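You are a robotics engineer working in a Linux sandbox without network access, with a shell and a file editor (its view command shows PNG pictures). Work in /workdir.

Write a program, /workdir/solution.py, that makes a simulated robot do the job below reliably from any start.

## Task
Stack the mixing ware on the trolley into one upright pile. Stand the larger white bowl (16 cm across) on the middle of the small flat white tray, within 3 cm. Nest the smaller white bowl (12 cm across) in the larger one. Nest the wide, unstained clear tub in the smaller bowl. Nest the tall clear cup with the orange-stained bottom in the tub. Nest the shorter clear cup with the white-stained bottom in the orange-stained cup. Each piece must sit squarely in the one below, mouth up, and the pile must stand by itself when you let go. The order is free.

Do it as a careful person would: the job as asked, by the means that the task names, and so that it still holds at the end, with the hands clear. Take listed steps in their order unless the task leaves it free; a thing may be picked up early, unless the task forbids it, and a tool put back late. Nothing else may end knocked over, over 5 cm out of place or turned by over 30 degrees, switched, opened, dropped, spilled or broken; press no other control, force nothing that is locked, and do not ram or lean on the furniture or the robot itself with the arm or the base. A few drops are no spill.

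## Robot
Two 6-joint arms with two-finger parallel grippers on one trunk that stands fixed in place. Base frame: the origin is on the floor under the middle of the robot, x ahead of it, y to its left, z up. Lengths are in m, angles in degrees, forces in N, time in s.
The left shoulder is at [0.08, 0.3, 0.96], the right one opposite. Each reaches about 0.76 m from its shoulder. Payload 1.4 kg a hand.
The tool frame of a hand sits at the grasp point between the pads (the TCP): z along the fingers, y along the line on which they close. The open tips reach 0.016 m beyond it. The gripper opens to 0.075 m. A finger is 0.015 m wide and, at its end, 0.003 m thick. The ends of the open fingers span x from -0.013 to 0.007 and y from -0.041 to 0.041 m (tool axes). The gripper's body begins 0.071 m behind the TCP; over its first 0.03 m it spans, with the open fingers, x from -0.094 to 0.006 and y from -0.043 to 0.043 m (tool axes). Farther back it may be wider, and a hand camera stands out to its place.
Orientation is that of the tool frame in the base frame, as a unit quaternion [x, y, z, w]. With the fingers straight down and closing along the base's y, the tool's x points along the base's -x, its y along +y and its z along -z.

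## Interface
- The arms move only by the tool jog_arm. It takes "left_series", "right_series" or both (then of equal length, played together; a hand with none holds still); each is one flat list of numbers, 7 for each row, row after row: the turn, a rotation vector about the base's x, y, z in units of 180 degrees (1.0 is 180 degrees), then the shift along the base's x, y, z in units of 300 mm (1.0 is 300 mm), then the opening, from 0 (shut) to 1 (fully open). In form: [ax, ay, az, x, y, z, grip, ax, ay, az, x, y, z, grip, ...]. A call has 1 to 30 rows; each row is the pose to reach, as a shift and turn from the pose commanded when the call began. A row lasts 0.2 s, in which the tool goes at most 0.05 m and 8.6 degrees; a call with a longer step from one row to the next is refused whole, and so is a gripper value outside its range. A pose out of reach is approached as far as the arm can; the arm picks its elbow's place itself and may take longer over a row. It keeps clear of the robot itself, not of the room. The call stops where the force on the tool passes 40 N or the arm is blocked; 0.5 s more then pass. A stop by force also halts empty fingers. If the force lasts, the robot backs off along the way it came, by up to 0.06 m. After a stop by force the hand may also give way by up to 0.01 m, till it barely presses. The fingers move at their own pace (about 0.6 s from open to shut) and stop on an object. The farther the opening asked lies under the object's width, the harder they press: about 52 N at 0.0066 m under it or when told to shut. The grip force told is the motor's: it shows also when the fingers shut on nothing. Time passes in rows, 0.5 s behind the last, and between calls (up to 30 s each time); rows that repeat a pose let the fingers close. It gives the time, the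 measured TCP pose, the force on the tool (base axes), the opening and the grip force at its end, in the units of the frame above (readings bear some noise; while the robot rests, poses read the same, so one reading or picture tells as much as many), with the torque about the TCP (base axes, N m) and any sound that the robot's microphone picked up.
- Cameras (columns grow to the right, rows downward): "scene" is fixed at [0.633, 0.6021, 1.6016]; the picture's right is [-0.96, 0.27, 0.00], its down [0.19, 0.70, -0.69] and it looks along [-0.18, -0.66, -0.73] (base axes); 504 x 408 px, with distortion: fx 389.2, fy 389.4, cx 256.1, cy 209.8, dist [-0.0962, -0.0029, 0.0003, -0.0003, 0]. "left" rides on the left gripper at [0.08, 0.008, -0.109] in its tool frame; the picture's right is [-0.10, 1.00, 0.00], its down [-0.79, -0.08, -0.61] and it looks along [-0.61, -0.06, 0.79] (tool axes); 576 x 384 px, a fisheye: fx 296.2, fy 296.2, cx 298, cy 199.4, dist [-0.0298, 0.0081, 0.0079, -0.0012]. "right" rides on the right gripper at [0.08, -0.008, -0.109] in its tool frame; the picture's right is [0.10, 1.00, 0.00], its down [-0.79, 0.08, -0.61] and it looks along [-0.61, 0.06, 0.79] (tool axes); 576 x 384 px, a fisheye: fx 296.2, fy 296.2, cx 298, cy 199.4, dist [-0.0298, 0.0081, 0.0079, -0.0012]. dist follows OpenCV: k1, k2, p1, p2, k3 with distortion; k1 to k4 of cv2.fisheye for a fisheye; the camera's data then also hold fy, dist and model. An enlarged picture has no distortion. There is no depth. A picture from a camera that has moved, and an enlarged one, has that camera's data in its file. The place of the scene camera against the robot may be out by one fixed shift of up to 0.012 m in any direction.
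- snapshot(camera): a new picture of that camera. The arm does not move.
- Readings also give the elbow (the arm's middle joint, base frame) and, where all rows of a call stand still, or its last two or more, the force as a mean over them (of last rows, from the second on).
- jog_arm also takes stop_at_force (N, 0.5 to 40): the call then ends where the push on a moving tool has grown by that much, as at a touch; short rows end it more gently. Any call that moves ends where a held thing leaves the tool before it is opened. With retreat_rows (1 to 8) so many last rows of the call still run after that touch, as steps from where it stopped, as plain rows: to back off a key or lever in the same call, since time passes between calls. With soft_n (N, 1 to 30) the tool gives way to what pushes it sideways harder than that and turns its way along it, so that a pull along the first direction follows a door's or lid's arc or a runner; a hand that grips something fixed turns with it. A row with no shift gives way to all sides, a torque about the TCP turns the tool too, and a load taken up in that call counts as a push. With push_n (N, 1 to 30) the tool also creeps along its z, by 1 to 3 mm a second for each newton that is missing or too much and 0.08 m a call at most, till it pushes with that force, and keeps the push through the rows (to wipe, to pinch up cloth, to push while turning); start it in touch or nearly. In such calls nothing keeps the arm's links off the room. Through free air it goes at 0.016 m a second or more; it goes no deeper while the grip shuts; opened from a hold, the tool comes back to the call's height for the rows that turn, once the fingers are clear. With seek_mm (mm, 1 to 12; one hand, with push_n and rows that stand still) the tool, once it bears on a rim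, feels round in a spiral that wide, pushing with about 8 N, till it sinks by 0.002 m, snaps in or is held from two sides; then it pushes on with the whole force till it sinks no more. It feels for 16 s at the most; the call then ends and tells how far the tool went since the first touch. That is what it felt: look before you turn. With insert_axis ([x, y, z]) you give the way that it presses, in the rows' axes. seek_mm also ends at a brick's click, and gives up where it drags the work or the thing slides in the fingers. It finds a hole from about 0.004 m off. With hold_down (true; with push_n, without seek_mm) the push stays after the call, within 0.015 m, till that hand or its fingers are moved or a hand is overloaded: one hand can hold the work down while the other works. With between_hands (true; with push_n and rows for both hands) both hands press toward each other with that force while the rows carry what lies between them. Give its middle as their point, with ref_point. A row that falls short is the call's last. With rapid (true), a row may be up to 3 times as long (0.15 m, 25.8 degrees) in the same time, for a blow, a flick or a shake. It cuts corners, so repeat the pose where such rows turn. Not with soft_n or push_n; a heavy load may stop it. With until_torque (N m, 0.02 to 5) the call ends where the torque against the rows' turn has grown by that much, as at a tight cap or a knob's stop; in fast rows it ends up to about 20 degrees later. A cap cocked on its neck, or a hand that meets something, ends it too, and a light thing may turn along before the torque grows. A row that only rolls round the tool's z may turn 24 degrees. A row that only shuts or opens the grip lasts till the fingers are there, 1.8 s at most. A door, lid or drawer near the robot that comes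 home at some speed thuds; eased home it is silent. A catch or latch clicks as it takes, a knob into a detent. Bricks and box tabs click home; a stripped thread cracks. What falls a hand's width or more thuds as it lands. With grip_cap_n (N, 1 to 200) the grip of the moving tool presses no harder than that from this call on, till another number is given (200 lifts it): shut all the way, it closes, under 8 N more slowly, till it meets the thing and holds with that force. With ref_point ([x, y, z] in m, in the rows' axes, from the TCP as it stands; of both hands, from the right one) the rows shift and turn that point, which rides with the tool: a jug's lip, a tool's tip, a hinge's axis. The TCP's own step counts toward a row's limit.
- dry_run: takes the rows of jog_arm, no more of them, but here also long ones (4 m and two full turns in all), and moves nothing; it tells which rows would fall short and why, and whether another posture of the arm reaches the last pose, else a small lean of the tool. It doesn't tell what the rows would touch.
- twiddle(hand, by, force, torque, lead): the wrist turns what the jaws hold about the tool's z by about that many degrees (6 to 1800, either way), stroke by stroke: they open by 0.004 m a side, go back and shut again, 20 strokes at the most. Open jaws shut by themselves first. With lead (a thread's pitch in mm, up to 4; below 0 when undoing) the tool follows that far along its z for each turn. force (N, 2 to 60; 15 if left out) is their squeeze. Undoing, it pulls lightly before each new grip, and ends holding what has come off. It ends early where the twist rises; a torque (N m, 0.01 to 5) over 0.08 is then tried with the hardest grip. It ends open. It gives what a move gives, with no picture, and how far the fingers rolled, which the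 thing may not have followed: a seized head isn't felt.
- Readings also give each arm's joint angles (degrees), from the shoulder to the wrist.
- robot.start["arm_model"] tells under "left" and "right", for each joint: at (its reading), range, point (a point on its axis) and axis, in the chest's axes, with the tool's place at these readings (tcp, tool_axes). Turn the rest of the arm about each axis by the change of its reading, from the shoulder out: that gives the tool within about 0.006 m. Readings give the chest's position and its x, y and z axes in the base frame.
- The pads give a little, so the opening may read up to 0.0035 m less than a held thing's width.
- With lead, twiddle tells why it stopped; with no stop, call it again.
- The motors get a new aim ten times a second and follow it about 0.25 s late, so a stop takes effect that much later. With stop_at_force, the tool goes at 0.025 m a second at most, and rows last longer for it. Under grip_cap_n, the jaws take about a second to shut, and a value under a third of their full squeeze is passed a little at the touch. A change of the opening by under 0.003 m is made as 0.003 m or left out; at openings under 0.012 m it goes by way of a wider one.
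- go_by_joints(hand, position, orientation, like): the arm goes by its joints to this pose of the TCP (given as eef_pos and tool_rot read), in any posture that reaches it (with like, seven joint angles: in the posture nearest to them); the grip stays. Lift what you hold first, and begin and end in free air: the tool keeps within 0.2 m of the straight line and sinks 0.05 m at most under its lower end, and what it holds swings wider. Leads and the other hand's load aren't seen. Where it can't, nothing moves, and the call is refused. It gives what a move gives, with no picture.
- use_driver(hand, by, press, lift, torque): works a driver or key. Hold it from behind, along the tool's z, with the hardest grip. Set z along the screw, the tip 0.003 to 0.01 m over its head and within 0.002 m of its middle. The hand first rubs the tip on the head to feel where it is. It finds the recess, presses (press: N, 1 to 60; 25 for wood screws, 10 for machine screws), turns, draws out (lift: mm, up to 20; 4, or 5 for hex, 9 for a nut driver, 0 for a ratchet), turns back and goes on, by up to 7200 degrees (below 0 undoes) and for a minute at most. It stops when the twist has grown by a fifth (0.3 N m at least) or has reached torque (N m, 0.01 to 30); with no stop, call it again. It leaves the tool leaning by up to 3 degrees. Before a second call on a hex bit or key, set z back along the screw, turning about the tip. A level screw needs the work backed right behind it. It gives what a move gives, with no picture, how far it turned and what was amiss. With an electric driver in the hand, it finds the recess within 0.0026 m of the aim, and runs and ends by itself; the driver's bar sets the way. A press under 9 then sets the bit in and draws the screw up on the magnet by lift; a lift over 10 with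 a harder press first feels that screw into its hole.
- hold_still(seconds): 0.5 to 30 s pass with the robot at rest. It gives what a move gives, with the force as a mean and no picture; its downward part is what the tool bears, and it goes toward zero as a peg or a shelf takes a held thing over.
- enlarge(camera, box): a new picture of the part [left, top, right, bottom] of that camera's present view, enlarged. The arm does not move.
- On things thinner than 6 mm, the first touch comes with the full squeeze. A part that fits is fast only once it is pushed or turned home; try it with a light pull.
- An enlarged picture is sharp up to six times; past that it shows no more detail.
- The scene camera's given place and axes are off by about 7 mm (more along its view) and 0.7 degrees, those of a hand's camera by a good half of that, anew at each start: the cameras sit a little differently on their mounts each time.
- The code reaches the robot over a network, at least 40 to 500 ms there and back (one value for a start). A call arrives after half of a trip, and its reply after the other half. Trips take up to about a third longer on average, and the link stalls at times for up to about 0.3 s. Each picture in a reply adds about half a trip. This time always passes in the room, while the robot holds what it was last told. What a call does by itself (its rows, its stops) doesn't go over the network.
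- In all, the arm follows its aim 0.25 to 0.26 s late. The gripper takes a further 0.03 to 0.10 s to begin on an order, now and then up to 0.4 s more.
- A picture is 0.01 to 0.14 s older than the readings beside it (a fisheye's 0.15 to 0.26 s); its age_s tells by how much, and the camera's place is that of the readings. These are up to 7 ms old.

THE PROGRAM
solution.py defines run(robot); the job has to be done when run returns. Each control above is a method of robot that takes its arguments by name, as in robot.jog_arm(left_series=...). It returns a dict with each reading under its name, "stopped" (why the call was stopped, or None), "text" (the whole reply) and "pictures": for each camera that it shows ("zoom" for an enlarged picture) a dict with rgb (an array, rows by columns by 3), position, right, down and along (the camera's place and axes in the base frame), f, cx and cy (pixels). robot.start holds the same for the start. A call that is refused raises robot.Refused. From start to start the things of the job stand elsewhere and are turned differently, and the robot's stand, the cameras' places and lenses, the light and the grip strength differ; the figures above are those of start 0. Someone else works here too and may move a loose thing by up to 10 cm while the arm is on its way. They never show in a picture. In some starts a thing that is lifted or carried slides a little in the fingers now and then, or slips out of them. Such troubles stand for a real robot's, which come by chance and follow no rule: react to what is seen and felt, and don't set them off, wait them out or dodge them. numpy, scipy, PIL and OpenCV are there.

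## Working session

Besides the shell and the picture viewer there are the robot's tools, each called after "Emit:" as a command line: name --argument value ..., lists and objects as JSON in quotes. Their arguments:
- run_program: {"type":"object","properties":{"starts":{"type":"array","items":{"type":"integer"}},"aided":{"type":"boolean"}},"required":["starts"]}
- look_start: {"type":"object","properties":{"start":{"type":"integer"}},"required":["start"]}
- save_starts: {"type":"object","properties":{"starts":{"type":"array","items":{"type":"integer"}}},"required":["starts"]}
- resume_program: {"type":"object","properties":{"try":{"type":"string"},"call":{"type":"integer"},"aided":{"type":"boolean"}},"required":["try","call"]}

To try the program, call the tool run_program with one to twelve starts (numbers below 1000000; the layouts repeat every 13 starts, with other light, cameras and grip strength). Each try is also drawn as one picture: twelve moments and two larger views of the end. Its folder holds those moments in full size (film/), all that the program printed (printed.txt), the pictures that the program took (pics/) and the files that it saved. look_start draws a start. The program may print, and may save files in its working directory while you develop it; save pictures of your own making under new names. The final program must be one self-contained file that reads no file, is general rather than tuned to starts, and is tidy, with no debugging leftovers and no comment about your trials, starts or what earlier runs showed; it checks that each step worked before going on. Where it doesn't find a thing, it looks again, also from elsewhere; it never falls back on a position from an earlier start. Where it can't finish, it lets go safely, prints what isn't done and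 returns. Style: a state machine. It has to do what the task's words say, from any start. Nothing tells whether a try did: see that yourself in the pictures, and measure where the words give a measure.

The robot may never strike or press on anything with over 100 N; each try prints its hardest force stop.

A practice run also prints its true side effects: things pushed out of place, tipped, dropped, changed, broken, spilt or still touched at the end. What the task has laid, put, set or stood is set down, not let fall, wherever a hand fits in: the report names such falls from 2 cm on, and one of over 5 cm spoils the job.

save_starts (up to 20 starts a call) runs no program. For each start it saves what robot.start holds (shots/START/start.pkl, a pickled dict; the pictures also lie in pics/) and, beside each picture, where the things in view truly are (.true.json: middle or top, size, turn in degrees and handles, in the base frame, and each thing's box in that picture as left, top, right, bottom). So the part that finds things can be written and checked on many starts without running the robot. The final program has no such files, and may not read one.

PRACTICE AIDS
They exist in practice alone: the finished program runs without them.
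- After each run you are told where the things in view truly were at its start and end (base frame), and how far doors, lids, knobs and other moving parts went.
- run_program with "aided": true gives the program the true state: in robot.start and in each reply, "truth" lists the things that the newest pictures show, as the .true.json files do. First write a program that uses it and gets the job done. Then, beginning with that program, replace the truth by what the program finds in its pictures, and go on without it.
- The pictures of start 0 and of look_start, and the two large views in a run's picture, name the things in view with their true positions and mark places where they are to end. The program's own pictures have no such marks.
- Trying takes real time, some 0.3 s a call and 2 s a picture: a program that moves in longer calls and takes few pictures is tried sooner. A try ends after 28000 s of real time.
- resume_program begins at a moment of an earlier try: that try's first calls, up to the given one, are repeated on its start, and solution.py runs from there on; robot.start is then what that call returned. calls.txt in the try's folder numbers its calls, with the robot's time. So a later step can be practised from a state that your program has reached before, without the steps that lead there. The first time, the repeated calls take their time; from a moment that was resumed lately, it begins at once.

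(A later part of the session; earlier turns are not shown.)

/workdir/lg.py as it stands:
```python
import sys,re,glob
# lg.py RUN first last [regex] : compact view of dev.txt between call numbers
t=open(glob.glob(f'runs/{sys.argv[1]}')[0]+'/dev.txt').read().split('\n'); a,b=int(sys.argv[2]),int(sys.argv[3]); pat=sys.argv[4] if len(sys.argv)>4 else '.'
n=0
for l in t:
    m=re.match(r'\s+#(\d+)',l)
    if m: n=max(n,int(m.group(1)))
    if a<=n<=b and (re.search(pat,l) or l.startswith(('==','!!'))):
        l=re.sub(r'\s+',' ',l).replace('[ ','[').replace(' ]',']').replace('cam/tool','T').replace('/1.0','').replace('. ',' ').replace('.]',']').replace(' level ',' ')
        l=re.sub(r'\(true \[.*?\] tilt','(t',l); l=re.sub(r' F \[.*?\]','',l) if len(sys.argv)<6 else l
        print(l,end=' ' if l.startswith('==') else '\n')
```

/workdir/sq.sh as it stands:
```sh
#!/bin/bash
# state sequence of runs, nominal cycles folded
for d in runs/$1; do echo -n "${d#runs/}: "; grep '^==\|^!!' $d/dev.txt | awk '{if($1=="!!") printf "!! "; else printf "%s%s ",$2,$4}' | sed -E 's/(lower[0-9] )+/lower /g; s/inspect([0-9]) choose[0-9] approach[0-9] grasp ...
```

```bash
cd /workdir
n=$(sed -n '/== choose level 3/,$p' runs/007_start11/dev.txt | grep -m1 -o '#[0-9]*' | tr -d '#'); python3 lg.py 007_start11 $((n-1)) $((n+24)) 'arm|jog|fit' | cut -c1-170 | head -34; echo ......; n=$(sed -n '/== release level 4/,$p' runs/007_start11/dev.txt | grep -m1 -o '#[0-9]*' | tr -d '#'); python3 lg.py 007_start11 $((n-6)) $((n+44)) 'jog|fit short|fit T in scene' | cut -c1-170 | head -52
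```

```text
 #120 fit tin in scene [-1.5 -0.2 -1.5] [0.1 -0.2 0] tin 0.87 | tin [483.1 359 861] lean 0.3 (t 0 err [-0.9 6 -1])
== choose 3  arm right at [642.9 -197.5 933.2] z [69 -18 -70] x [-64 30 -70]
== approach 3  #121 t143.9 jog r rows 13 [642.7 -209.1 976.8] lag [-1.2 -1.2 4.5] 0.6 w 0.0359 0 
 #122 fit T in hand [2.5 -3.8 1.5] [-0.5 -0.1 0.4] tall 0.60/0.7 | 
 #122 fit T in hand [0 -0 0] [-0 0 0] tall 0.60/0.7 | tall [658.1 -155.5 870] lean 0.0 (t 0 err [-1.9 4.5 0])
 #123 t146.0 jog r rows 3 [646.4 -203.7 965.5] lag [-0.9 -0.9 4.5] 0.6 w 0.0359 0 
== grasp 3  #124 t147.6 jog r rows 4 [648.6 -201 941.6] lag [0.8 -0.5 11.5] 0.9 w 0.0359 0 
 #125 fit T in hand [0.3 -0.7 0.1] [-0.2 0.1 0.2] tall 0.72/0.8 | 
 #125 fit T in hand [0 -0.1 0] [-0 -0 0] tall 0.72/0.8 | tall [658.1 -155.5 870] lean 0.0 (t 0 err [-1.9 4.5 0])
 #126 t149.4 jog r rows 2 [646.2 -201.2 927.6] lag [-0.5 -1.2 8.1] 0.7 w 0.0359 0 
 #127 t150.6 jog r rows 2 [646.9 -200.6 927.6] lag [-1 -1.3 4.6] 0.4 w 0.0359 0 
 #128 t151.8 jog r rows 2 [648.1 -199.6 928.9] lag [-0.4 -0.4 2.5] 0.2 w 0.0359 0 
 #129 t153.0 jog r rows 2 [648.1 -199.7 929.5] lag [0.2 0.4 0.9] 0.3 w 0.0359 0 
 #130 t154.2 jog r rows 2 [647.2 -201 928.4] lag [-0 -0.1 -1.8] 0.2 w 0.0359 0 
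 #131 t155.6 jog r rows 2 [647.4 -200.6 931] lag [0.2 0.3 0.8] 0.1 w 0.0029 54 
== lift 3  #132 t157.1 jog r rows 4 [647.3 -200.8 961.3] lag [0.1 0.1 1.1] 0.1 w 0.0029 54 
 #133 fit tall in hand [-0.7 -2.1 0.2] [0.9 -0.9 -0.3] tall 0.62/0.9 | tall [658.6 -156.9 901.5] lean 1.4 (t 1 err [-1.4 2.1 0.5])
 #134 fit T in scene [2.6 -0.6 0.2] [0.2 0.1 -0.3] tall 0.76 | tall [656.6 -157 899.2] lean 1.0 (t 1 err [-3.4 2 -1.8])
== carry 3 !! SETBACK carry 3 Setback('the orange-stained cup cannot be set down as it is held')
== recover 3 == put_back 3  #135 t160.4 jog r rows 5 [649.3 -198.9 966.9] lag [-0.5 -0.3 4.2] 0.6 w 0.0029 54 
 #136 fit T in scene [-0.7 -1.6 0.3] [-0.1 0.1 0.1] tall 0.78 | tall [658.4 -157 904.8] lean 0.7 (t 1 err [-3.6 2 -2.2])
 #137 t162.5 jog r rows 4 [648.7 -198.6 932.6] lag [-1.5 -1.9 4.2] 0.5 w 0.0029 54 
 #138 t163.9 jog r rows 2 [648.6 -198.4 932.5] lag [-1.6 -1.7 4.1] 0.4 w 0.0279 0 
== withdraw 3  #139 t166.0 jog r rows 6 [648.7 -200.7 982.3] lag [-0.3 0.2 4.1] 0.6 w 0.0279 0 
 #140 t169.9 jog r rows 14 [268.2 -300.5 1107.6] lag [2 1 -2] 0.5 w 0.0279 0 
 #141 fit T in hand [-4.6 3.2 -5.6] [0.6 -0.1 -0.1] tray 0.51/0.6 bowl 0.62/0.8 dish 0.63/0.8 tall 0.58 short 0.29 tin 0.62 tub 0.40/0.8 | 
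== inspect 3  #142 fit tall in scene [0 0.1 -2.2] [-0.5 -0.3 0] tall 0.84 | tall [656.6 -157 867.8] lean 0.4 (t 0 err [-3.4 2 -2.2])
 #143 fit short in scene [0.5 0.3 0.8] [-0.1 0.2 0] short 0.92 | short [725.3 192.9 855.8] lean 0.2 (t 0 err [0.3 4.9 0.8])
 #144 fit tin in scene [-1.5 -0.2 -1.5] [0.1 -0.2 0] tin 0.87 | tin [483.1 359 861] lean 0.3 (t 0 err [-0.9 6 -1])
== choose 3  arm right at [625.1 -125 932.6] z [53 55 -64] x [-36 -54 -76]
== approach 3  #145 t176.3 jog r rows 13 [627.3 -128.2 973.5] lag [-1.7 -1.1 3.6] 0.2 w 0.0359 0 
......
 #210 t251.9 jog l rows 6 [486.8 52.1 1012.8] lag [-0.4 0.2 -1.1] 0.8 w 0.0054 54 
== lower 4  #211 fit short in hand [-0.1 -0.1 0.1] [0.2 -0.2 -0.2] short 0.43/0.9 | short [487.1 16.1 957.5] lean 0.5 (t 0 err [-1.9 5.1 0.5])
 #211 fit short in hand [1.3 -0 0.1] [0.2 0 3.4] short 0.39/0.9 | short [490.9 16 957.5] lean 0.6 (t 0 err [1.9 5 0.5])
 #211 fit short in hand [-3.3 -13.1 -0.4] [6.5 2.7 -15.3] short 0.24/0.8 | short [469.1 13 952.4] lean 7.2 (t 0 err [-19.9 2 -4.6])
 #214 t254.9 jog l rows 3 [487.8 51.8 1004.8] lag [1.1 1.4 4.4] 0.5 w 0.0054 54 
 #215 t256.1 jog l rows 2 [485.8 50.8 998.1] lag [0.6 1.6 3.3] 0.2 w 0.0054 54 
== release 4  #216 t257.4 jog l rows 2 [485.9 50.7 997.7] lag [0.7 1.5 2.9] 0.3 w 0.0284 0 
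 #217 fit short in scene [-0.2 0.5 7.3] [0.6 -0.1 0] short 0.56 | short [487.5 15.5 935.3] lean 0.5 (t 1 err [-2.5 4.5 -1.7])
== twist 4  #218 t259.3 jog l rows 2 [485.7 50.4 997.8] lag [0.5 1.2 3] 0.3 w 0.0044 54 
 #219 t260.7 jog l rows 3 [485 51.1 1003.6] lag [-0.2 1.9 -5.2] 0.4 w 0.0044 53 
 #220 t261.9 jog l rows 2 [485.5 50.3 1009.3] lag [-0.4 1.8 -7.7] 0.7 w 0.0044 54 
 #221 t263.5 jog l rows 4 [498.1 47 1011.2] lag [-0.5 -0.4 -5.3] 0.8 w 0.0044 53 
 #222 t264.7 jog l rows 2 [498 48.7 1008.2] lag [-0.6 -0.9 -6] 0.9 w 0.0044 54 
== lower 4  #223 fit short in hand [-0.1 -1.7 0.4] [-0.7 2.6 -1.3] short 0.33/0.8 | short [483.4 12.5 946.4] lean 2.9 (t 2 err [-5.6 7.5 0.4])
 #223 fit short in hand [2.1 -0.6 0.2] [0.2 0.1 4.5] short 0.43/0.8 | short [488.4 11.9 946.1] lean 2.9 (t 2 err [-0.6 6.9 0.1])
 #223 fit short in hand [0.7 -2.1 0] [0.1 0 -0.4] short 0.42/0.8 | short [488.3 9.8 946.1] lean 2.9 (t 2 err [-0.7 4.8 0.1])
 #226 t267.6 jog l rows 2 [499.1 50.7 998.2] lag [-0.4 -0.5 -7.3] 1.2 w 0.0044 54 
== release 4  #227 t269.4 jog l rows 2 [498.6 50.3 997.8] lag [-0.9 -0.9 -7.7] 1.4 w 0.0275 0 
 #228 fit short in scene [0.2 -1.2 6.8] [0.4 0.8 0] short 0.46 | short [487.9 13.8 934.8] lean 0.7 (t 1 err [-1.1 5.8 -0.2])
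== twist 4  #229 t271.3 jog l rows 2 [498.8 50.5 997.9] lag [-0.7 -0.7 -7.6] 1.4 w 0.0043 54 
 #230 t272.7 jog l rows 3 [497.8 51.2 1008.7] lag [-1.7 -0 -10.8] 1.3 w 0.0043 54 
 #231 t274.3 jog l rows 4 [487.9 53.7 1012.8] lag [0.4 1.6 -6.6] 0.8 w 0.0043 54 
 #232 t275.5 jog l rows 2 [485.7 52.6 1012.3] lag [0.3 2 -2.9] 0.3 w 0.0043 54 
 #233 t276.7 jog l rows 2 [485.4 52.2 1012.1] lag [-0.1 2.1 0.6] 0.2 w 0.0043 54 
 #234 t277.9 jog l rows 2 [485.7 51.7 1008.8] lag [-0.2 1.6 0.8] 0.1 w 0.0043 54 
== lower 4  #235 fit short in hand [-0.3 0.8 0] [-0.9 0.3 0.1] short 0.41/0.8 | short [487.3 14.4 946.3] lean 0.8 (t 1 err [-2.7 4.4 -2.7])
 #235 fit short in hand [-0.4 0.8 -0.1] [-0.1 0 -0.2] short 0.43/0.8 | short [486.6 14.8 946.3] lean 0.9 (t 1 err [-3.4 4.8 -2.7])
 #235 fit short in hand [-6.8 -0.3 -0.8] [6.8 -2.7 -19.9] short 0.27/0.8 | short [469.8 12.2 941.7] lean 6.3 (t 1 err [-20.2 2.2 -7.3])
 #238 t280.7 jog l rows 2 [485.4 49.5 1001] lag [0.2 1.3 4.4] 0.5 w 0.0043 54 
 #239 t281.9 jog l rows 2 [485.1 49.8 997.2] lag [0.4 1.3 4.1] 0.6 w 0.0043 54 
== release 4  #240 t283.3 jog l rows 2 [485 49.5 996.6] lag [0.3 1 3.5] 0.5 w 0.0282 0 
== withdraw 4  #241 t285.3 jog l rows 6 [484.7 53.4 1033.6] lag [0.5 -0.3 -9.2] 0.8 w 0.0282 0 
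 #242 t288.6 jog l rows 11 [259.5 294.2 1107.3] lag [-1.8 0.2 -2.5] 0.6 w 0.0282 0 
== inspect 4  #244 fit short in scene [1 -1.2 -8.8] [0.1 0.4 0] short 0.21 | short [488.8 13.7 919.2] lean 0.3 (t 0 err [-3.2 3.7 2.2])
 #245 fit short in handZ [-0.2 -0.1 -0.1] [-0.3 -0.3 0] short 0.28 | short [487.6 14.9 927.9] lean 0.6 (t 0 err [-4.4 4.9 10.9])
 #246 fit short in handZ [1.4 -1.3 1.8] [0.3 0.7 0] short 0.28 | short [489.1 13.7 929.8] lean 0.6 (t 0 err [-2.9 3.7 12.8])
 #247 fit short in scene [7.9 6.9 -4.7] [0.5 1.3 0] short 0.43 | short [493.7 23.5 931.5] lean 1.4 (t 0 err [1.7 13.5 14.5])
 #249 fit short in scene [-3.3 3 0.2] [-0.5 -0.5 0] short 0.28/0.9 | short [536.7 78 855.2] lean 0.7 (t 0 err [44.7 68 -61.8])
 #250 fit short in scene [6.6 4.6 -14.9] [-1.7 0.2 0] short 0.31/0.6 | short [401.6 -55.4 840.1] lean 1.7 (t 0 err [-90.4 -65.4 -76.9])
 #251 fit short in scene [5.4 20.3 -19.5] [0.3 0 0] short 0.14/0.9 | short [865.4 -254.7 835.5] lean 0.3 (t 0 err [373.4 -264.7 -81.5])
 #252 fit short in scene [-10.2 -1.9 0.2] [-0.5 -0.4 0] short 0.21/0.9 | short [549.8 43.1 855.2] lean 0.7 (t 0 err [57.8 33.1 -61.8])
 #253 fit short in scene [0.6 0.2 1.9] [-0.2 0.6 0] short 0.14 | short [280.6 220.2 856.9] lean 0.7 (t 0 err [-211.4 210.2 -60.1])
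 #255 fit short in handZ [-8.1 2.1 -12.3] [-0.3 0.3 0] short 0.26/0.8 | short [596.9 -112.9 842.7] lean 0.4 (t 0 err [104.9 -122.9 -74.3])
 #256 fit short in handZ [2.4 0.9 9.5] [-0.4 0.5 0] short 0.14 | short [792.4 -49.1 864.5] lean 0.6 (t 0 err [300.4 -59.1 -52.5])
 #257 fit short in handZ [0.6 1.5 0] [0.7 0.3 0] short 0.20 | short [525.6 -343.5 855] lean 0.7 (t 0 err [33.6 -353.5 -62])
 #258 fit short in handZ [1.6 -0.5 0] [0.1 -0.1 0] short 0.16 | short [721.6 -0.5 855] lean 0.2 (t 0 err [229.6 -10.5 -62])
 #259 fit short in handZ [-0.4 -11.4 9.5] [0.9 -0.9 0] short 0.22 | short [624.6 -151.4 864.5] lean 1.3 (t 0 err [132.6 -161.4 -52.5])
```

```bash
cd /workdir; ls; cat build.sh; wc -l src/*
```

```text
__pycache__
build.sh
dev.py
hist.py
lg.py
mont.py
old
ov.py
pics
runs
shots
solution.py
sq.sh
src
start0
t_find.py
t_fing.py
t_lag.py
t_plan.py
t_reach.py
v
#!/bin/bash
cd /workdir
cat src/a_geom.py src/b_vision.py src/c_plan.py src/d_rig.py src/e_job.py > solution.py
if [ "$1" != final ]; then
  echo "_STATES=[n for n in 'wake survey inspect look_around choose approach grasp lift carry align follow_pile lower release twist recover put_back withdraw finish'.split() if hasattr(Job,n)]" >> solution.py
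  cat src/z_dev.py >> solution.py
fi
python3 -m py_compile solution.py
  210 src/a_geom.py
  290 src/b_vision.py
  161 src/c_plan.py
  216 src/d_rig.py
  410 src/e_job.py
   75 src/z_dev.py
 1362 total
```

```bash
cd /workdir; cat src/a_geom.py src/b_vision.py
```

```text
"""Stacks the mixing ware on the tray, bottom piece first.

Every piece is found by fitting its known outline to the edges in the pictures.
It is pinched by its rim, measured again in the hand, and lowered into its seat
while the cameras watch.  The job is run by the state machine in class Job.
"""
import cv2
import numpy as np
from scipy.spatial.transform import Rotation

TABLE_Z = 0.800
UP = np.array([0.0, 0.0, 1.0])
DEG = np.pi / 180


# ---------------------------------------------------------------- geometry

def unit(v):
    return v / np.maximum(np.linalg.norm(v, axis=-1, keepdims=True), 1e-12)


def rigid(shift=(0, 0, 0), turn=(0, 0, 0)):
    """Poses (4 x 4) from shifts and rotation vectors; leading axes broadcast."""
    shift, turn = np.broadcast_arrays(np.asarray(shift, float), np.asarray(turn, float))
    pose = np.zeros(shift.shape[:-1] + (4, 4))
    pose[..., :3, :3] = Rotation.from_rotvec(turn.reshape(-1, 3).copy()).as_matrix().reshape(turn.shape + (3,))
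    pose[..., :3, 3] = shift
    pose[..., 3, 3] = 1
    return pose


def inverse(pose):
    return np.linalg.inv(pose)


def apply(pose, points):
    return points @ np.swapaxes(pose[..., :3, :3], -1, -2) + pose[..., None, :3, 3]


def shifted(pose, shift):
    """The pose moved along the base's axes."""
    return rigid(shift) @ pose


def difference(start, goal):
    """Shift and rotation vector, in the base's axes, that lead from start to goal."""
    turn = goal[..., :3, :3] @ np.swapaxes(start[..., :3, :3], -1, -2)
    vector = Rotation.from_matrix(turn.reshape(-1, 3, 3)).as_rotvec().reshape(turn.shape[:-1])
    return goal[..., :3, 3] - start[..., :3, 3], vector


def advanced(pose, shift, turn):
    """The pose shifted, and turned about its own origin, in the base's axes."""
    out = rigid(turn=turn) @ pose
    out[..., :3, 3] = pose[..., :3, 3] + shift
    return out


def between(start, goal, parts):
    """Poses on the straight way from start to goal; parts run from 0 to 1."""
    shift, turn = difference(start, goal)
    parts = np.asarray(parts, float)[..., None]
    return advanced(start[..., None, :, :], shift[..., None, :] * parts, turn[..., None, :] * parts)


def lean_of(pose):
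    """Angle between a pose's z and the vertical."""
    return np.arccos(np.clip(pose[2, 2], -1, 1))


def yaw_of(pose):
    return np.arctan2(pose[1, 0], pose[0, 0])


def grid(*axes):
    return np.stack(np.meshgrid(*axes, indexing="ij"), -1).reshape(-1, len(axes))


class Frame:
    """A believed pose that hangs on another frame, or on the room."""

    def __init__(self, local=None, parent=None, shape=None):
        self.local = np.eye(4) if local is None else local
        self.parent = parent
        self.shape = shape

    @property
    def pose(self):
        return self.local if self.parent is None else self.parent.pose @ self.local

    @property
    def place(self):
        return self.pose[:3, 3]

    def hang_on(self, parent):
        self.local = self.pose if parent is None else inverse(parent.pose) @ self.pose
        self.parent = parent


# ------------------------------------------------------------------ shapes

class Vessel:
    """A round thing with its origin under the middle of its foot.

    wall: (radius, height) from foot to rim.  rings: further visible circles as
    (radius, height, where seen): "outside", "inside" the mouth, or "always".
    It shows its colour over the lowest part of its height.
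    """

    def __init__(self, name, wall, rings, colour, part=1.0):
        self.name, self.colour = name, colour
        self.wall = np.array(wall, float)
        self.radius, self.height = self.wall[-1]
        self.rings = [(self.radius, self.height, "always"), *rings]
        self.curve = np.polynomial.Polynomial.fit(self.wall[:, 1], self.wall[:, 0], len(wall) - 1).convert()
        self.slope = self.curve.deriv()
        self.middle = UP * self.height / 2
        self.extent = np.hypot(self.radius, self.height / 2)
        angle, z = grid(np.arange(8) * np.pi / 4, np.array([0.1, 0.5, 0.9]) * part * self.height).T
        self.coloured = np.stack([0.75 * self.curve(z) * np.cos(angle), 0.75 * self.curve(z) * np.sin(angle), z], -1)

    def outline(self, eye, count):
        """Points, tangents and visibility of the edges that an eye sees."""
        far = max(np.hypot(eye[0], eye[1]), 1e-6)
        angles = (np.arange(count) + 0.5) * 2 * np.pi / count
        cos, sin = np.cos(angles), np.sin(angles)
        points, tangents, seen = [], [], []
        for r, z, where in self.rings:
            points.append(np.stack([r * cos, r * sin, np.full(count, z)], -1))
            tangents.append(np.stack([-sin, cos, np.zeros(count)], -1))
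            if where == "outside":
                seen.append(far * cos - r - self.slope(z) * (eye[2] - z) > 0.02 * far)
            elif where == "inside":
                part = (self.height - z) / max(eye[2] - z, 1e-6)
                seen.append(np.hypot(r * cos + (far - r * cos) * part, r * sin * (1 - part)) < self.radius - 0.002)
            else:
                seen.append(np.ones(count, bool))
        steps = int(count * self.height / (2 * np.pi * self.radius))
        z = (np.arange(steps) + 0.5) * self.height / steps
        cos = (self.curve(z) + self.slope(z) * (eye[2] - z)) / far
        grazed = np.abs(cos) < 0.995
        if len(self.wall) > 2:
            levels = np.linspace(0.004, self.height - 0.002, 30)
            limit = np.minimum.accumulate((self.curve(levels) + self.slope(levels) * (eye[2] - levels)) / far)
            cos = np.cos(np.linspace(0.05, 1.7, count // 4))
            z, grazed = np.interp(-cos, -limit, levels), (cos < limit[0]) & (cos > limit[-1])
        cos = np.clip(cos, -0.999, 0.999)
        for side in (1, -1):
            sin = side * np.sqrt(1 - cos * cos)
            flank = np.stack([self.curve(z) * cos, self.curve(z) * sin, z], -1)
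            normal = np.stack([cos, sin, -self.slope(z)], -1)
            points.append(flank)
            tangents.append(unit(np.cross(normal, np.array([far, 0, eye[2]]) - flank)))
            seen.append(grazed)
        facing = rigid(turn=UP * np.arctan2(eye[1], eye[0]))[:3, :3].T
        seen = np.concatenate(seen)
        return np.vstack(points)[seen] @ facing, np.vstack(tangents)[seen] @ facing

    def hides(self, eye, points):
        """Which points lie behind the wall or the floor for an eye above the rim."""
        levels = np.linspace(0, self.height, 6)[:, None]
        parts = np.clip((levels - points[:, 2]) / np.maximum(eye[2] - points[:, 2], 1e-6), 0, 1)
        passed = points + parts[..., None] * (eye - points)
        inside = np.hypot(passed[..., 0], passed[..., 1]) < self.curve(np.clip(passed[..., 2], 0, self.height))
        return (points[:, 2] < self.height) & inside.any(0) & ~(inside.all(0) & (points[:, 2] > 0))

    def lying(self):
        """Poses on its side, pointing every way, with its middle over the origin."""
        flare = np.arctan2(self.radius - self.wall[0, 0], self.height)
        pose = rigid(UP * self.wall[0, 0] * np.cos(flare), (0, np.pi / 2 - flare, 0))
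        pose[0, 3] = -self.height / 2
        return rigid(turn=UP * np.arange(0, 360, 12)[:, None] * DEG) @ pose


class Lines:
    """A thing whose edges are fixed chains of straight lines."""

    def __init__(self, name, chains, colour):
        self.name, self.colour = name, colour
        self.starts = np.vstack([np.array(chain)[:-1] for chain in chains])
        self.ends = np.vstack([np.array(chain)[1:] for chain in chains])
        self.middle = self.starts.mean(0)
        self.extent = np.linalg.norm(self.starts - self.middle, axis=1).max()
        self.coloured = self.middle + 0.8 * (np.vstack([self.starts, (self.starts + self.ends) / 2]) - self.middle)

    def outline(self, eye, count):
        steps = max(2, 2 * count // len(self.starts))
        parts = (np.arange(steps)[:, None, None] + 0.5) / steps
        points = self.starts + parts * (self.ends - self.starts)
        tangents = np.broadcast_to(unit(self.ends - self.starts), points.shape)
        return points.reshape(-1, 3), tangents.reshape(-1, 3)


BOWL = Vessel("larger bowl", [(0.0568, 0), (0.0795, 0.051)],
              [(0.0568, 0, "outside"), (0.0562, 0.002, "inside")], "white")
DISH = Vessel("smaller bowl", [(0.0253, 0), (0.0483, 0.015), (0.0556, 0.030), (0.060, 0.045)], [], "white")
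TUB = Vessel("clear tub", [(0.0466, 0), (0.0645, 0.101)], [(0.0452, 0.0025, "always")], "grey")
TALL = Vessel("orange-stained cup", [(0.0344, 0), (0.0467, 0.140)],
              [(0.0344, 0, "outside"), (0.0411, 0.0763, "always")], "orange", 0.2)
SHORT = Vessel("white-stained cup", [(0.0313, 0), (0.0427, 0.110)],
               [(0.0313, 0, "outside"), (0.0364, 0.049, "always")], "grey")
TIN = Vessel("brush tin", [(0.045, 0), (0.045, 0.125)], [(0.045, 0, "outside")], "black")
TRAY = Lines("tray", [[(0.1 * x, 0.07 * y, 0.008) for x, y in ((1, 1), (1, -1), (-1, -1), (-1, 1), (1, 1))]], "white")
FINGER_EDGES = [[(-0.0283, 0.0375, -0.0158), (-0.0064, 0.0375, 0.0136), (0.0054, 0.0375, 0.0154)],
                [(0.0063, 0.0402, 0.0154), (0.0061, 0.0453, -0.0114), (0.0048, 0.0544, -0.0299)]]
FINGERS = Lines("open fingers", [np.array(edge) * (1, side, 1) for edge in FINGER_EDGES for side in (1, -1)], "black")
WARE = [BOWL, DISH, TUB, TALL, SHORT]
OPAQUE = [BOWL, DISH, TIN]


# ------------------------------------------------------------------ vision

def camera_pose(picture):
    """The pose that a picture's data give for its camera, made exactly square."""
    pose = np.eye(4)
    axes = np.column_stack([picture["right"], picture["down"], picture["along"]])
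    pose[:3, :3] = Rotation.from_matrix(axes).as_matrix()
    pose[:3, 3] = picture["position"]
    return pose


def sample(image, pixels):
    """Bilinear values of an image at pixels (..., 2); zero outside it."""
    flat = pixels.reshape(-1, pixels.shape[-2], 2).astype(np.float32)
    return cv2.remap(image, flat, None, cv2.INTER_LINEAR).reshape(*pixels.shape[:-1], -1)


def behind_balls(eye, points, centres, radii):
    """Which points are hidden from an eye by balls (..., n, 3)."""
    balls = centres - eye
    along = balls @ unit(points - eye).T
    miss = (balls ** 2).sum(-1)[..., None] - along ** 2
    return ((miss < radii[:, None] ** 2) & (along > 0) & (along < np.linalg.norm(points - eye, axis=-1))).any(-2)


class View:
    """One picture, tied to the frame of the camera that took it.

    What lies behind the opaque things, or behind the balls that stand for the arms, does not show in it.
    """

    def __init__(self, picture, camera, opaque=(), balls=np.zeros((0, 4))):
        self.picture, self.camera, self.opaque, self.balls = picture, camera, opaque, balls
        self.size = np.array(picture["rgb"].shape[1::-1])
        lab = cv2.cvtColor(picture["rgb"].astype(np.float32) / 255, cv2.COLOR_RGB2Lab)
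        self.lab = cv2.GaussianBlur(lab, (0, 0), 0.8)
        self.dx = cv2.Sobel(self.lab, -1, 1, 0, scale=1 / 8)
        self.dy = cv2.Sobel(self.lab, -1, 0, 1, scale=1 / 8)
        xx, yy, xy = (self.dx ** 2).sum(2), (self.dy ** 2).sum(2), (self.dx * self.dy).sum(2)
        self.grain = float(np.clip(np.sqrt(np.percentile(xx + yy, 25)), 0.25, 1.0))
        self.directions = np.dstack([xx - yy, 2 * xy]) / (xx + yy + (3 * self.grain) ** 2)[..., None]
        self.blurred = {}

    def pixels(self, points):
        """Where points, given in the camera's frame, appear."""
        x, y, z = points[..., 0], points[..., 1], points[..., 2]
        k = self.picture.get("dist")
        if self.picture.get("model") == "fisheye":
            r = np.hypot(x, y) + 1e-9
            angle = np.minimum(np.arctan2(r, z), 1.5)
            a2 = angle * angle
            scale = angle * (1 + a2 * (k[0] + a2 * (k[1] + a2 * (k[2] + a2 * k[3])))) / r
            u, v = x * scale, y * scale
        else:
            z = np.maximum(z, 1e-3)
            u, v = x / z, y / z
            if k is not None:
                r2 = np.minimum(u * u + v * v, 1.5)
                scale = 1 + r2 * (k[0] + r2 * (k[1] + r2 * k[4]))
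                u, v = (u * scale + 2 * k[2] * u * v + k[3] * (r2 + 2 * u * u),
                        v * scale + 2 * k[3] * u * v + k[2] * (r2 + 2 * v * v))
        f = self.picture["f"]
        return np.stack([self.picture["cx"] + f * u, self.picture["cy"] + self.picture.get("fy", f) * v], -1)

    def pixels_of(self, points):
        """Where points, given in the base frame, appear."""
        return self.pixels(apply(inverse(self.camera.pose), np.atleast_2d(points)))

    def shows(self, pixels, border=4):
        return ((pixels > border) & (pixels < self.size - 1 - border)).all(-1)

    def hidden(self, thing, local):
        """Which points of a thing are hidden by the arms or by other things."""
        eye, points = self.camera.place, apply(thing.pose, local)
        hidden = behind_balls(eye, points, self.balls[:, :3], self.balls[:, 3])
        for other in self.opaque:
            if other is not thing:
                seen = apply(inverse(other.pose), np.vstack([eye, points]))
                hidden |= other.shape.hides(seen[0], seen[1:])
        return hidden

    def agreement(self, pixels, normals, blur):
        """How well the picture's edges run across the normals: -1 to 1 for each pixel."""
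        if blur not in self.blurred:
            self.blurred[blur] = cv2.GaussianBlur(self.directions, (0, 0), blur)
        found = sample(self.blurred[blur], pixels)
        nx, ny = normals[..., 0], normals[..., 1]
        return found[..., 0] * (nx * nx - ny * ny) + found[..., 1] * 2 * nx * ny

    def nearest_edges(self, pixels, normals, reach):
        """For each pixel: the offset along its normal to the likeliest edge, and that edge's clarity."""
        offsets = np.arange(-reach - 0.5, reach + 0.51, 0.5)
        along = normals[:, ::-1] * (1, -1)
        strip = (pixels[:, None, None] + offsets[:, None, None] * normals[:, None, None]
                 + np.arange(-2, 3)[:, None] * along[:, None, None]).reshape(len(pixels), -1, 2)
        dx, dy = (sample(d, strip).reshape(len(pixels), len(offsets), 5, 3).mean(2) for d in (self.dx, self.dy))
        across = np.linalg.norm(dx * normals[:, None, :1] + dy * normals[:, None, 1:], axis=-1)
        askew = np.linalg.norm(dx * along[:, None, :1] + dy * along[:, None, 1:], axis=-1)
        clarity = np.maximum(across ** 2 - 4 * askew ** 2, 0) / (across ** 2 + (1.5 * self.grain) ** 2)
        before, here, after = across[:, :-2], across[:, 1:-1], across[:, 2:]
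        merit = ((here >= before) & (here > after)) * clarity[:, 1:-1] * here / (here + 2)
        merit = merit * np.exp(-0.5 * (offsets[1:-1] / (0.6 * reach)) ** 2)
        best = np.arange(len(pixels)), merit.argmax(1)
        bend = before[best] - 2 * here[best] + after[best] - 1e-9
        offset = offsets[1:-1][best[1]] + 0.25 * np.clip((before[best] - after[best]) / bend, -1, 1)
        return offset, (merit[best] > 0) * clarity[:, 1:-1][best]


class Trace:
    """The outline of a thing as one view should show it."""

    def __init__(self, view, thing, count):
        self.view, self.thing = view, thing
        relative = self.relative()
        local, tangents = thing.shape.outline(inverse(relative)[:3, 3], count)
        points = apply(relative, local)
        pixels = view.pixels(points)
        along = unit(view.pixels(apply(relative, local + 1e-4 * tangents)) - pixels)
        shown = view.shows(pixels) & (points[:, 2] > 0.02) & ~view.hidden(thing, local)
        self.share = shown.mean()
        self.local, self.points, self.pixels = local[shown], points[shown], pixels[shown]
        self.normals = along[shown, ::-1] * (-1, 1)

    def relative(self):
        return inverse(self.view.camera.pose) @ self.thing.pose

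    def support(self):
        """The part of the shown outline that lies on edges of the picture; less if little of it shows."""
        if not len(self.pixels):
            return 0.0
        offset, clarity = self.view.nearest_edges(self.pixels, self.normals, 2)
        return float(np.mean(clarity * (np.abs(offset) < 1.5)) * min(1, self.share / 0.4))


class Doubt:
    """How far a frame may be off: a spread for the shift along and the turn about its own axes."""

    def __init__(self, frame, shift, turn, pivot=(0, 0, 0)):
        self.frame = frame
        spread = np.r_[np.broadcast_to(shift, 3), np.broadcast_to(turn, 3)]
        self.open = spread > 0
        self.spread = spread[self.open]
        self.before, self.after = frame.local @ rigid(pivot), rigid(-np.asarray(pivot, float))

    def set(self, values):
        step = np.zeros(6)
        step[self.open] = values
        self.frame.local = self.before @ rigid(step[:3], step[3:]) @ self.after


class Fit:
    """Moves doubted frames until the outlines of things lie on the edges in the views."""

    def __init__(self, sights, doubts):
        self.sights, self.doubts = sights, doubts
        self.spread = np.concatenate([doubt.spread for doubt in doubts])
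        self.values = np.zeros(len(self.spread))
        self.random = np.random.default_rng(0)

    def set(self, values):
        ends = np.cumsum([len(doubt.spread) for doubt in self.doubts])
        for doubt, part in zip(self.doubts, np.split(values, ends[:-1])):
            doubt.set(part)

    def undo(self):
        self.values = np.zeros(len(self.spread))
        self.set(self.values)

    def linearise(self, count):
        """The traces, how their points move with each value, and how far across the outline that is."""
        traces = [Trace(view, thing, count) for view, thing in self.sights]
        traces = [trace for trace in traces if len(trace.pixels)]
        moved = []
        for step in 1e-5 * np.eye(len(self.values)):
            self.set(self.values + step)
            moved.append([apply(trace.relative(), trace.local) for trace in traces])
        self.set(self.values)
        rates, across = [], []
        for trace, points in zip(traces, map(np.array, zip(*moved))):
            rates.append((points - trace.points) / 1e-5)
            across.append(((trace.view.pixels(points) - trace.pixels) * trace.normals).sum(-1).T / 1e-5)
        return traces, rates, across

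    def search(self):
        """Coarse to fine: tries many values and keeps those whose outlines agree best."""
        for stage in range(3):
            traces, rates, across = self.linearise(36)
            if not traces:
                return
            across = np.vstack(across)
            stiffness = across.T @ across / len(across)
            if stage == 0:
                wide = np.sqrt(np.diag(stiffness) @ self.spread ** 2)
                blur = float(np.clip(np.round(wide / 5), 1, 5))
                steps = self.random.normal(size=(4000, len(self.values))) * self.spread * 1.2
                leaders = np.zeros((1, len(self.values)))
            else:
                spread = np.linalg.inv(stiffness / (0.7 * blur) ** 2 + np.diag(2 / self.spread ** 2))
                steps = self.random.multivariate_normal(0 * self.values, spread, 2000, method="cholesky")
                blur = max(1.0, np.floor(blur * 0.6))
            steps[:len(leaders)] = 0
            steps += leaders[np.arange(len(steps)) % len(leaders)]
            total = sum(trace.view.agreement(trace.view.pixels(trace.points + np.tensordot(steps, rate, 1)),
                                             trace.normals, blur).sum(1) for trace, rate in zip(traces, rates))
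            total = total / len(across) - 0.001 * (((self.values + steps) / self.spread) ** 2).sum(1)
            leaders = steps[np.argsort(-total)[:10 if stage == 0 else 4]]
            self.values = self.values + leaders[0]
            leaders = leaders - leaders[0]
            self.set(self.values)

    def polish(self, reaches=(4, 4, 3, 3, 2, 2, 2)):
        """Robust least squares on the edges next to the outlines."""
        prior = np.diag(1 / self.spread ** 2)
        for reach in reaches:
            traces, _, across = self.linearise(72)
            if not traces:
                return
            across = np.vstack(across)
            offset, clarity = np.hstack([t.view.nearest_edges(t.pixels, t.normals, reach) for t in traces])
            step = np.zeros(len(self.values))
            for _ in range(5):
                weight = clarity / (1 + ((offset - across @ step) / (0.4 * reach)) ** 2) ** 2 / 1.5 ** 2
                weighted = across.T * weight
                step = np.linalg.solve(weighted @ across + prior, weighted @ offset - prior @ self.values)
            self.values = self.values + step
            self.set(self.values)

    def solve(self):
        self.search()
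        self.polish()
        return self


def support(view, thing):
    return Trace(view, thing, 72).support()


def colour_maps(view):
    """How grey, white, black and orange each pixel is next to the trolley's wood: 0 to 1."""
    rgb = cv2.GaussianBlur(view.picture["rgb"].astype(np.float32), (0, 0), 1.0)
    warmth = (rgb[..., 0] - rgb[..., 2]) / (rgb.sum(2) + 10)
    light = view.lab[..., 0]
    wooden = (warmth > 0.16) & (light > 20)
    if wooden.mean() < 0.02:
        wooden = warmth >= np.percentile(warmth, 98)
    warmth, light = warmth / np.median(warmth[wooden]), light / np.median(light[wooden])
    black = np.clip((0.6 - light) / 0.2, 0, 1)
    return {"grey": np.clip((0.9 - warmth) / 0.25, 0, 1) * (1 - black),
            "white": np.clip((0.6 - warmth) / 0.25, 0, 1) * np.clip((light - 0.8) / 0.3, 0, 1),
            "black": black,
            "orange": np.clip((warmth - 1.15) / 0.2, 0, 1) * (1 - black)}


def candidates(view, shape, orientations, taken, count):
    """The poses, best first, at which a shape's outline and colour match a view.

    orientations: poses on the origin, to be shifted all over the trolley's top.
    taken: circles (x, y, radius) that the middle of the shape cannot lie in.
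    """
    spots = grid(np.arange(-4, 4.1) * 0.005, np.arange(-4, 4.1) * 0.005, [0])
    to_camera = inverse(view.camera.pose)
    steps = spots @ to_camera[:3, :3].T
    colour = colour_maps(view)[shape.colour]
    pixel = np.linalg.norm(view.camera.place - (0.55, 0, TABLE_Z)) / view.picture["f"]
    blur = float(np.clip(np.round(0.002 / pixel), 1, 4))
    found = []
    for tile in grid(np.arange(0.27, 0.93, 0.045), np.arange(-0.50, 0.56, 0.045), [TABLE_Z]):
        if not view.shows(view.pixels_of(tile), -15).all():
            continue
        free = np.ones(len(spots), bool)
        for x, y, radius in taken:
            free &= np.linalg.norm(tile[:2] + spots[:, :2] - (x, y), axis=1) > radius
        for orientation in orientations if free.any() else ():
            pose = shifted(orientation, tile)
            trace = Trace(view, Frame(pose, shape=shape), 28)
            if trace.share < 0.4:
                continue
            edges = view.agreement(view.pixels(trace.points + steps[:, None]), trace.normals, blur).mean(1)
            fill = sample(colour, view.pixels(apply(to_camera @ pose, shape.coloured) + steps[:, None])).mean((1, 2))
            scores = free * (edges * np.sqrt(trace.share) + 0.3 * fill)
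            found.append((scores.max(), shifted(pose, spots[scores.argmax()])))
    best = []
    for score, pose in sorted(found, key=lambda entry: -entry[0]):
        if all(np.linalg.norm(apply(pose, shape.middle[None]) - apply(other, shape.middle[None])) > 0.025 for _, other in best):
            best.append((score, pose))
            if len(best) == count:
                break
    return best
```

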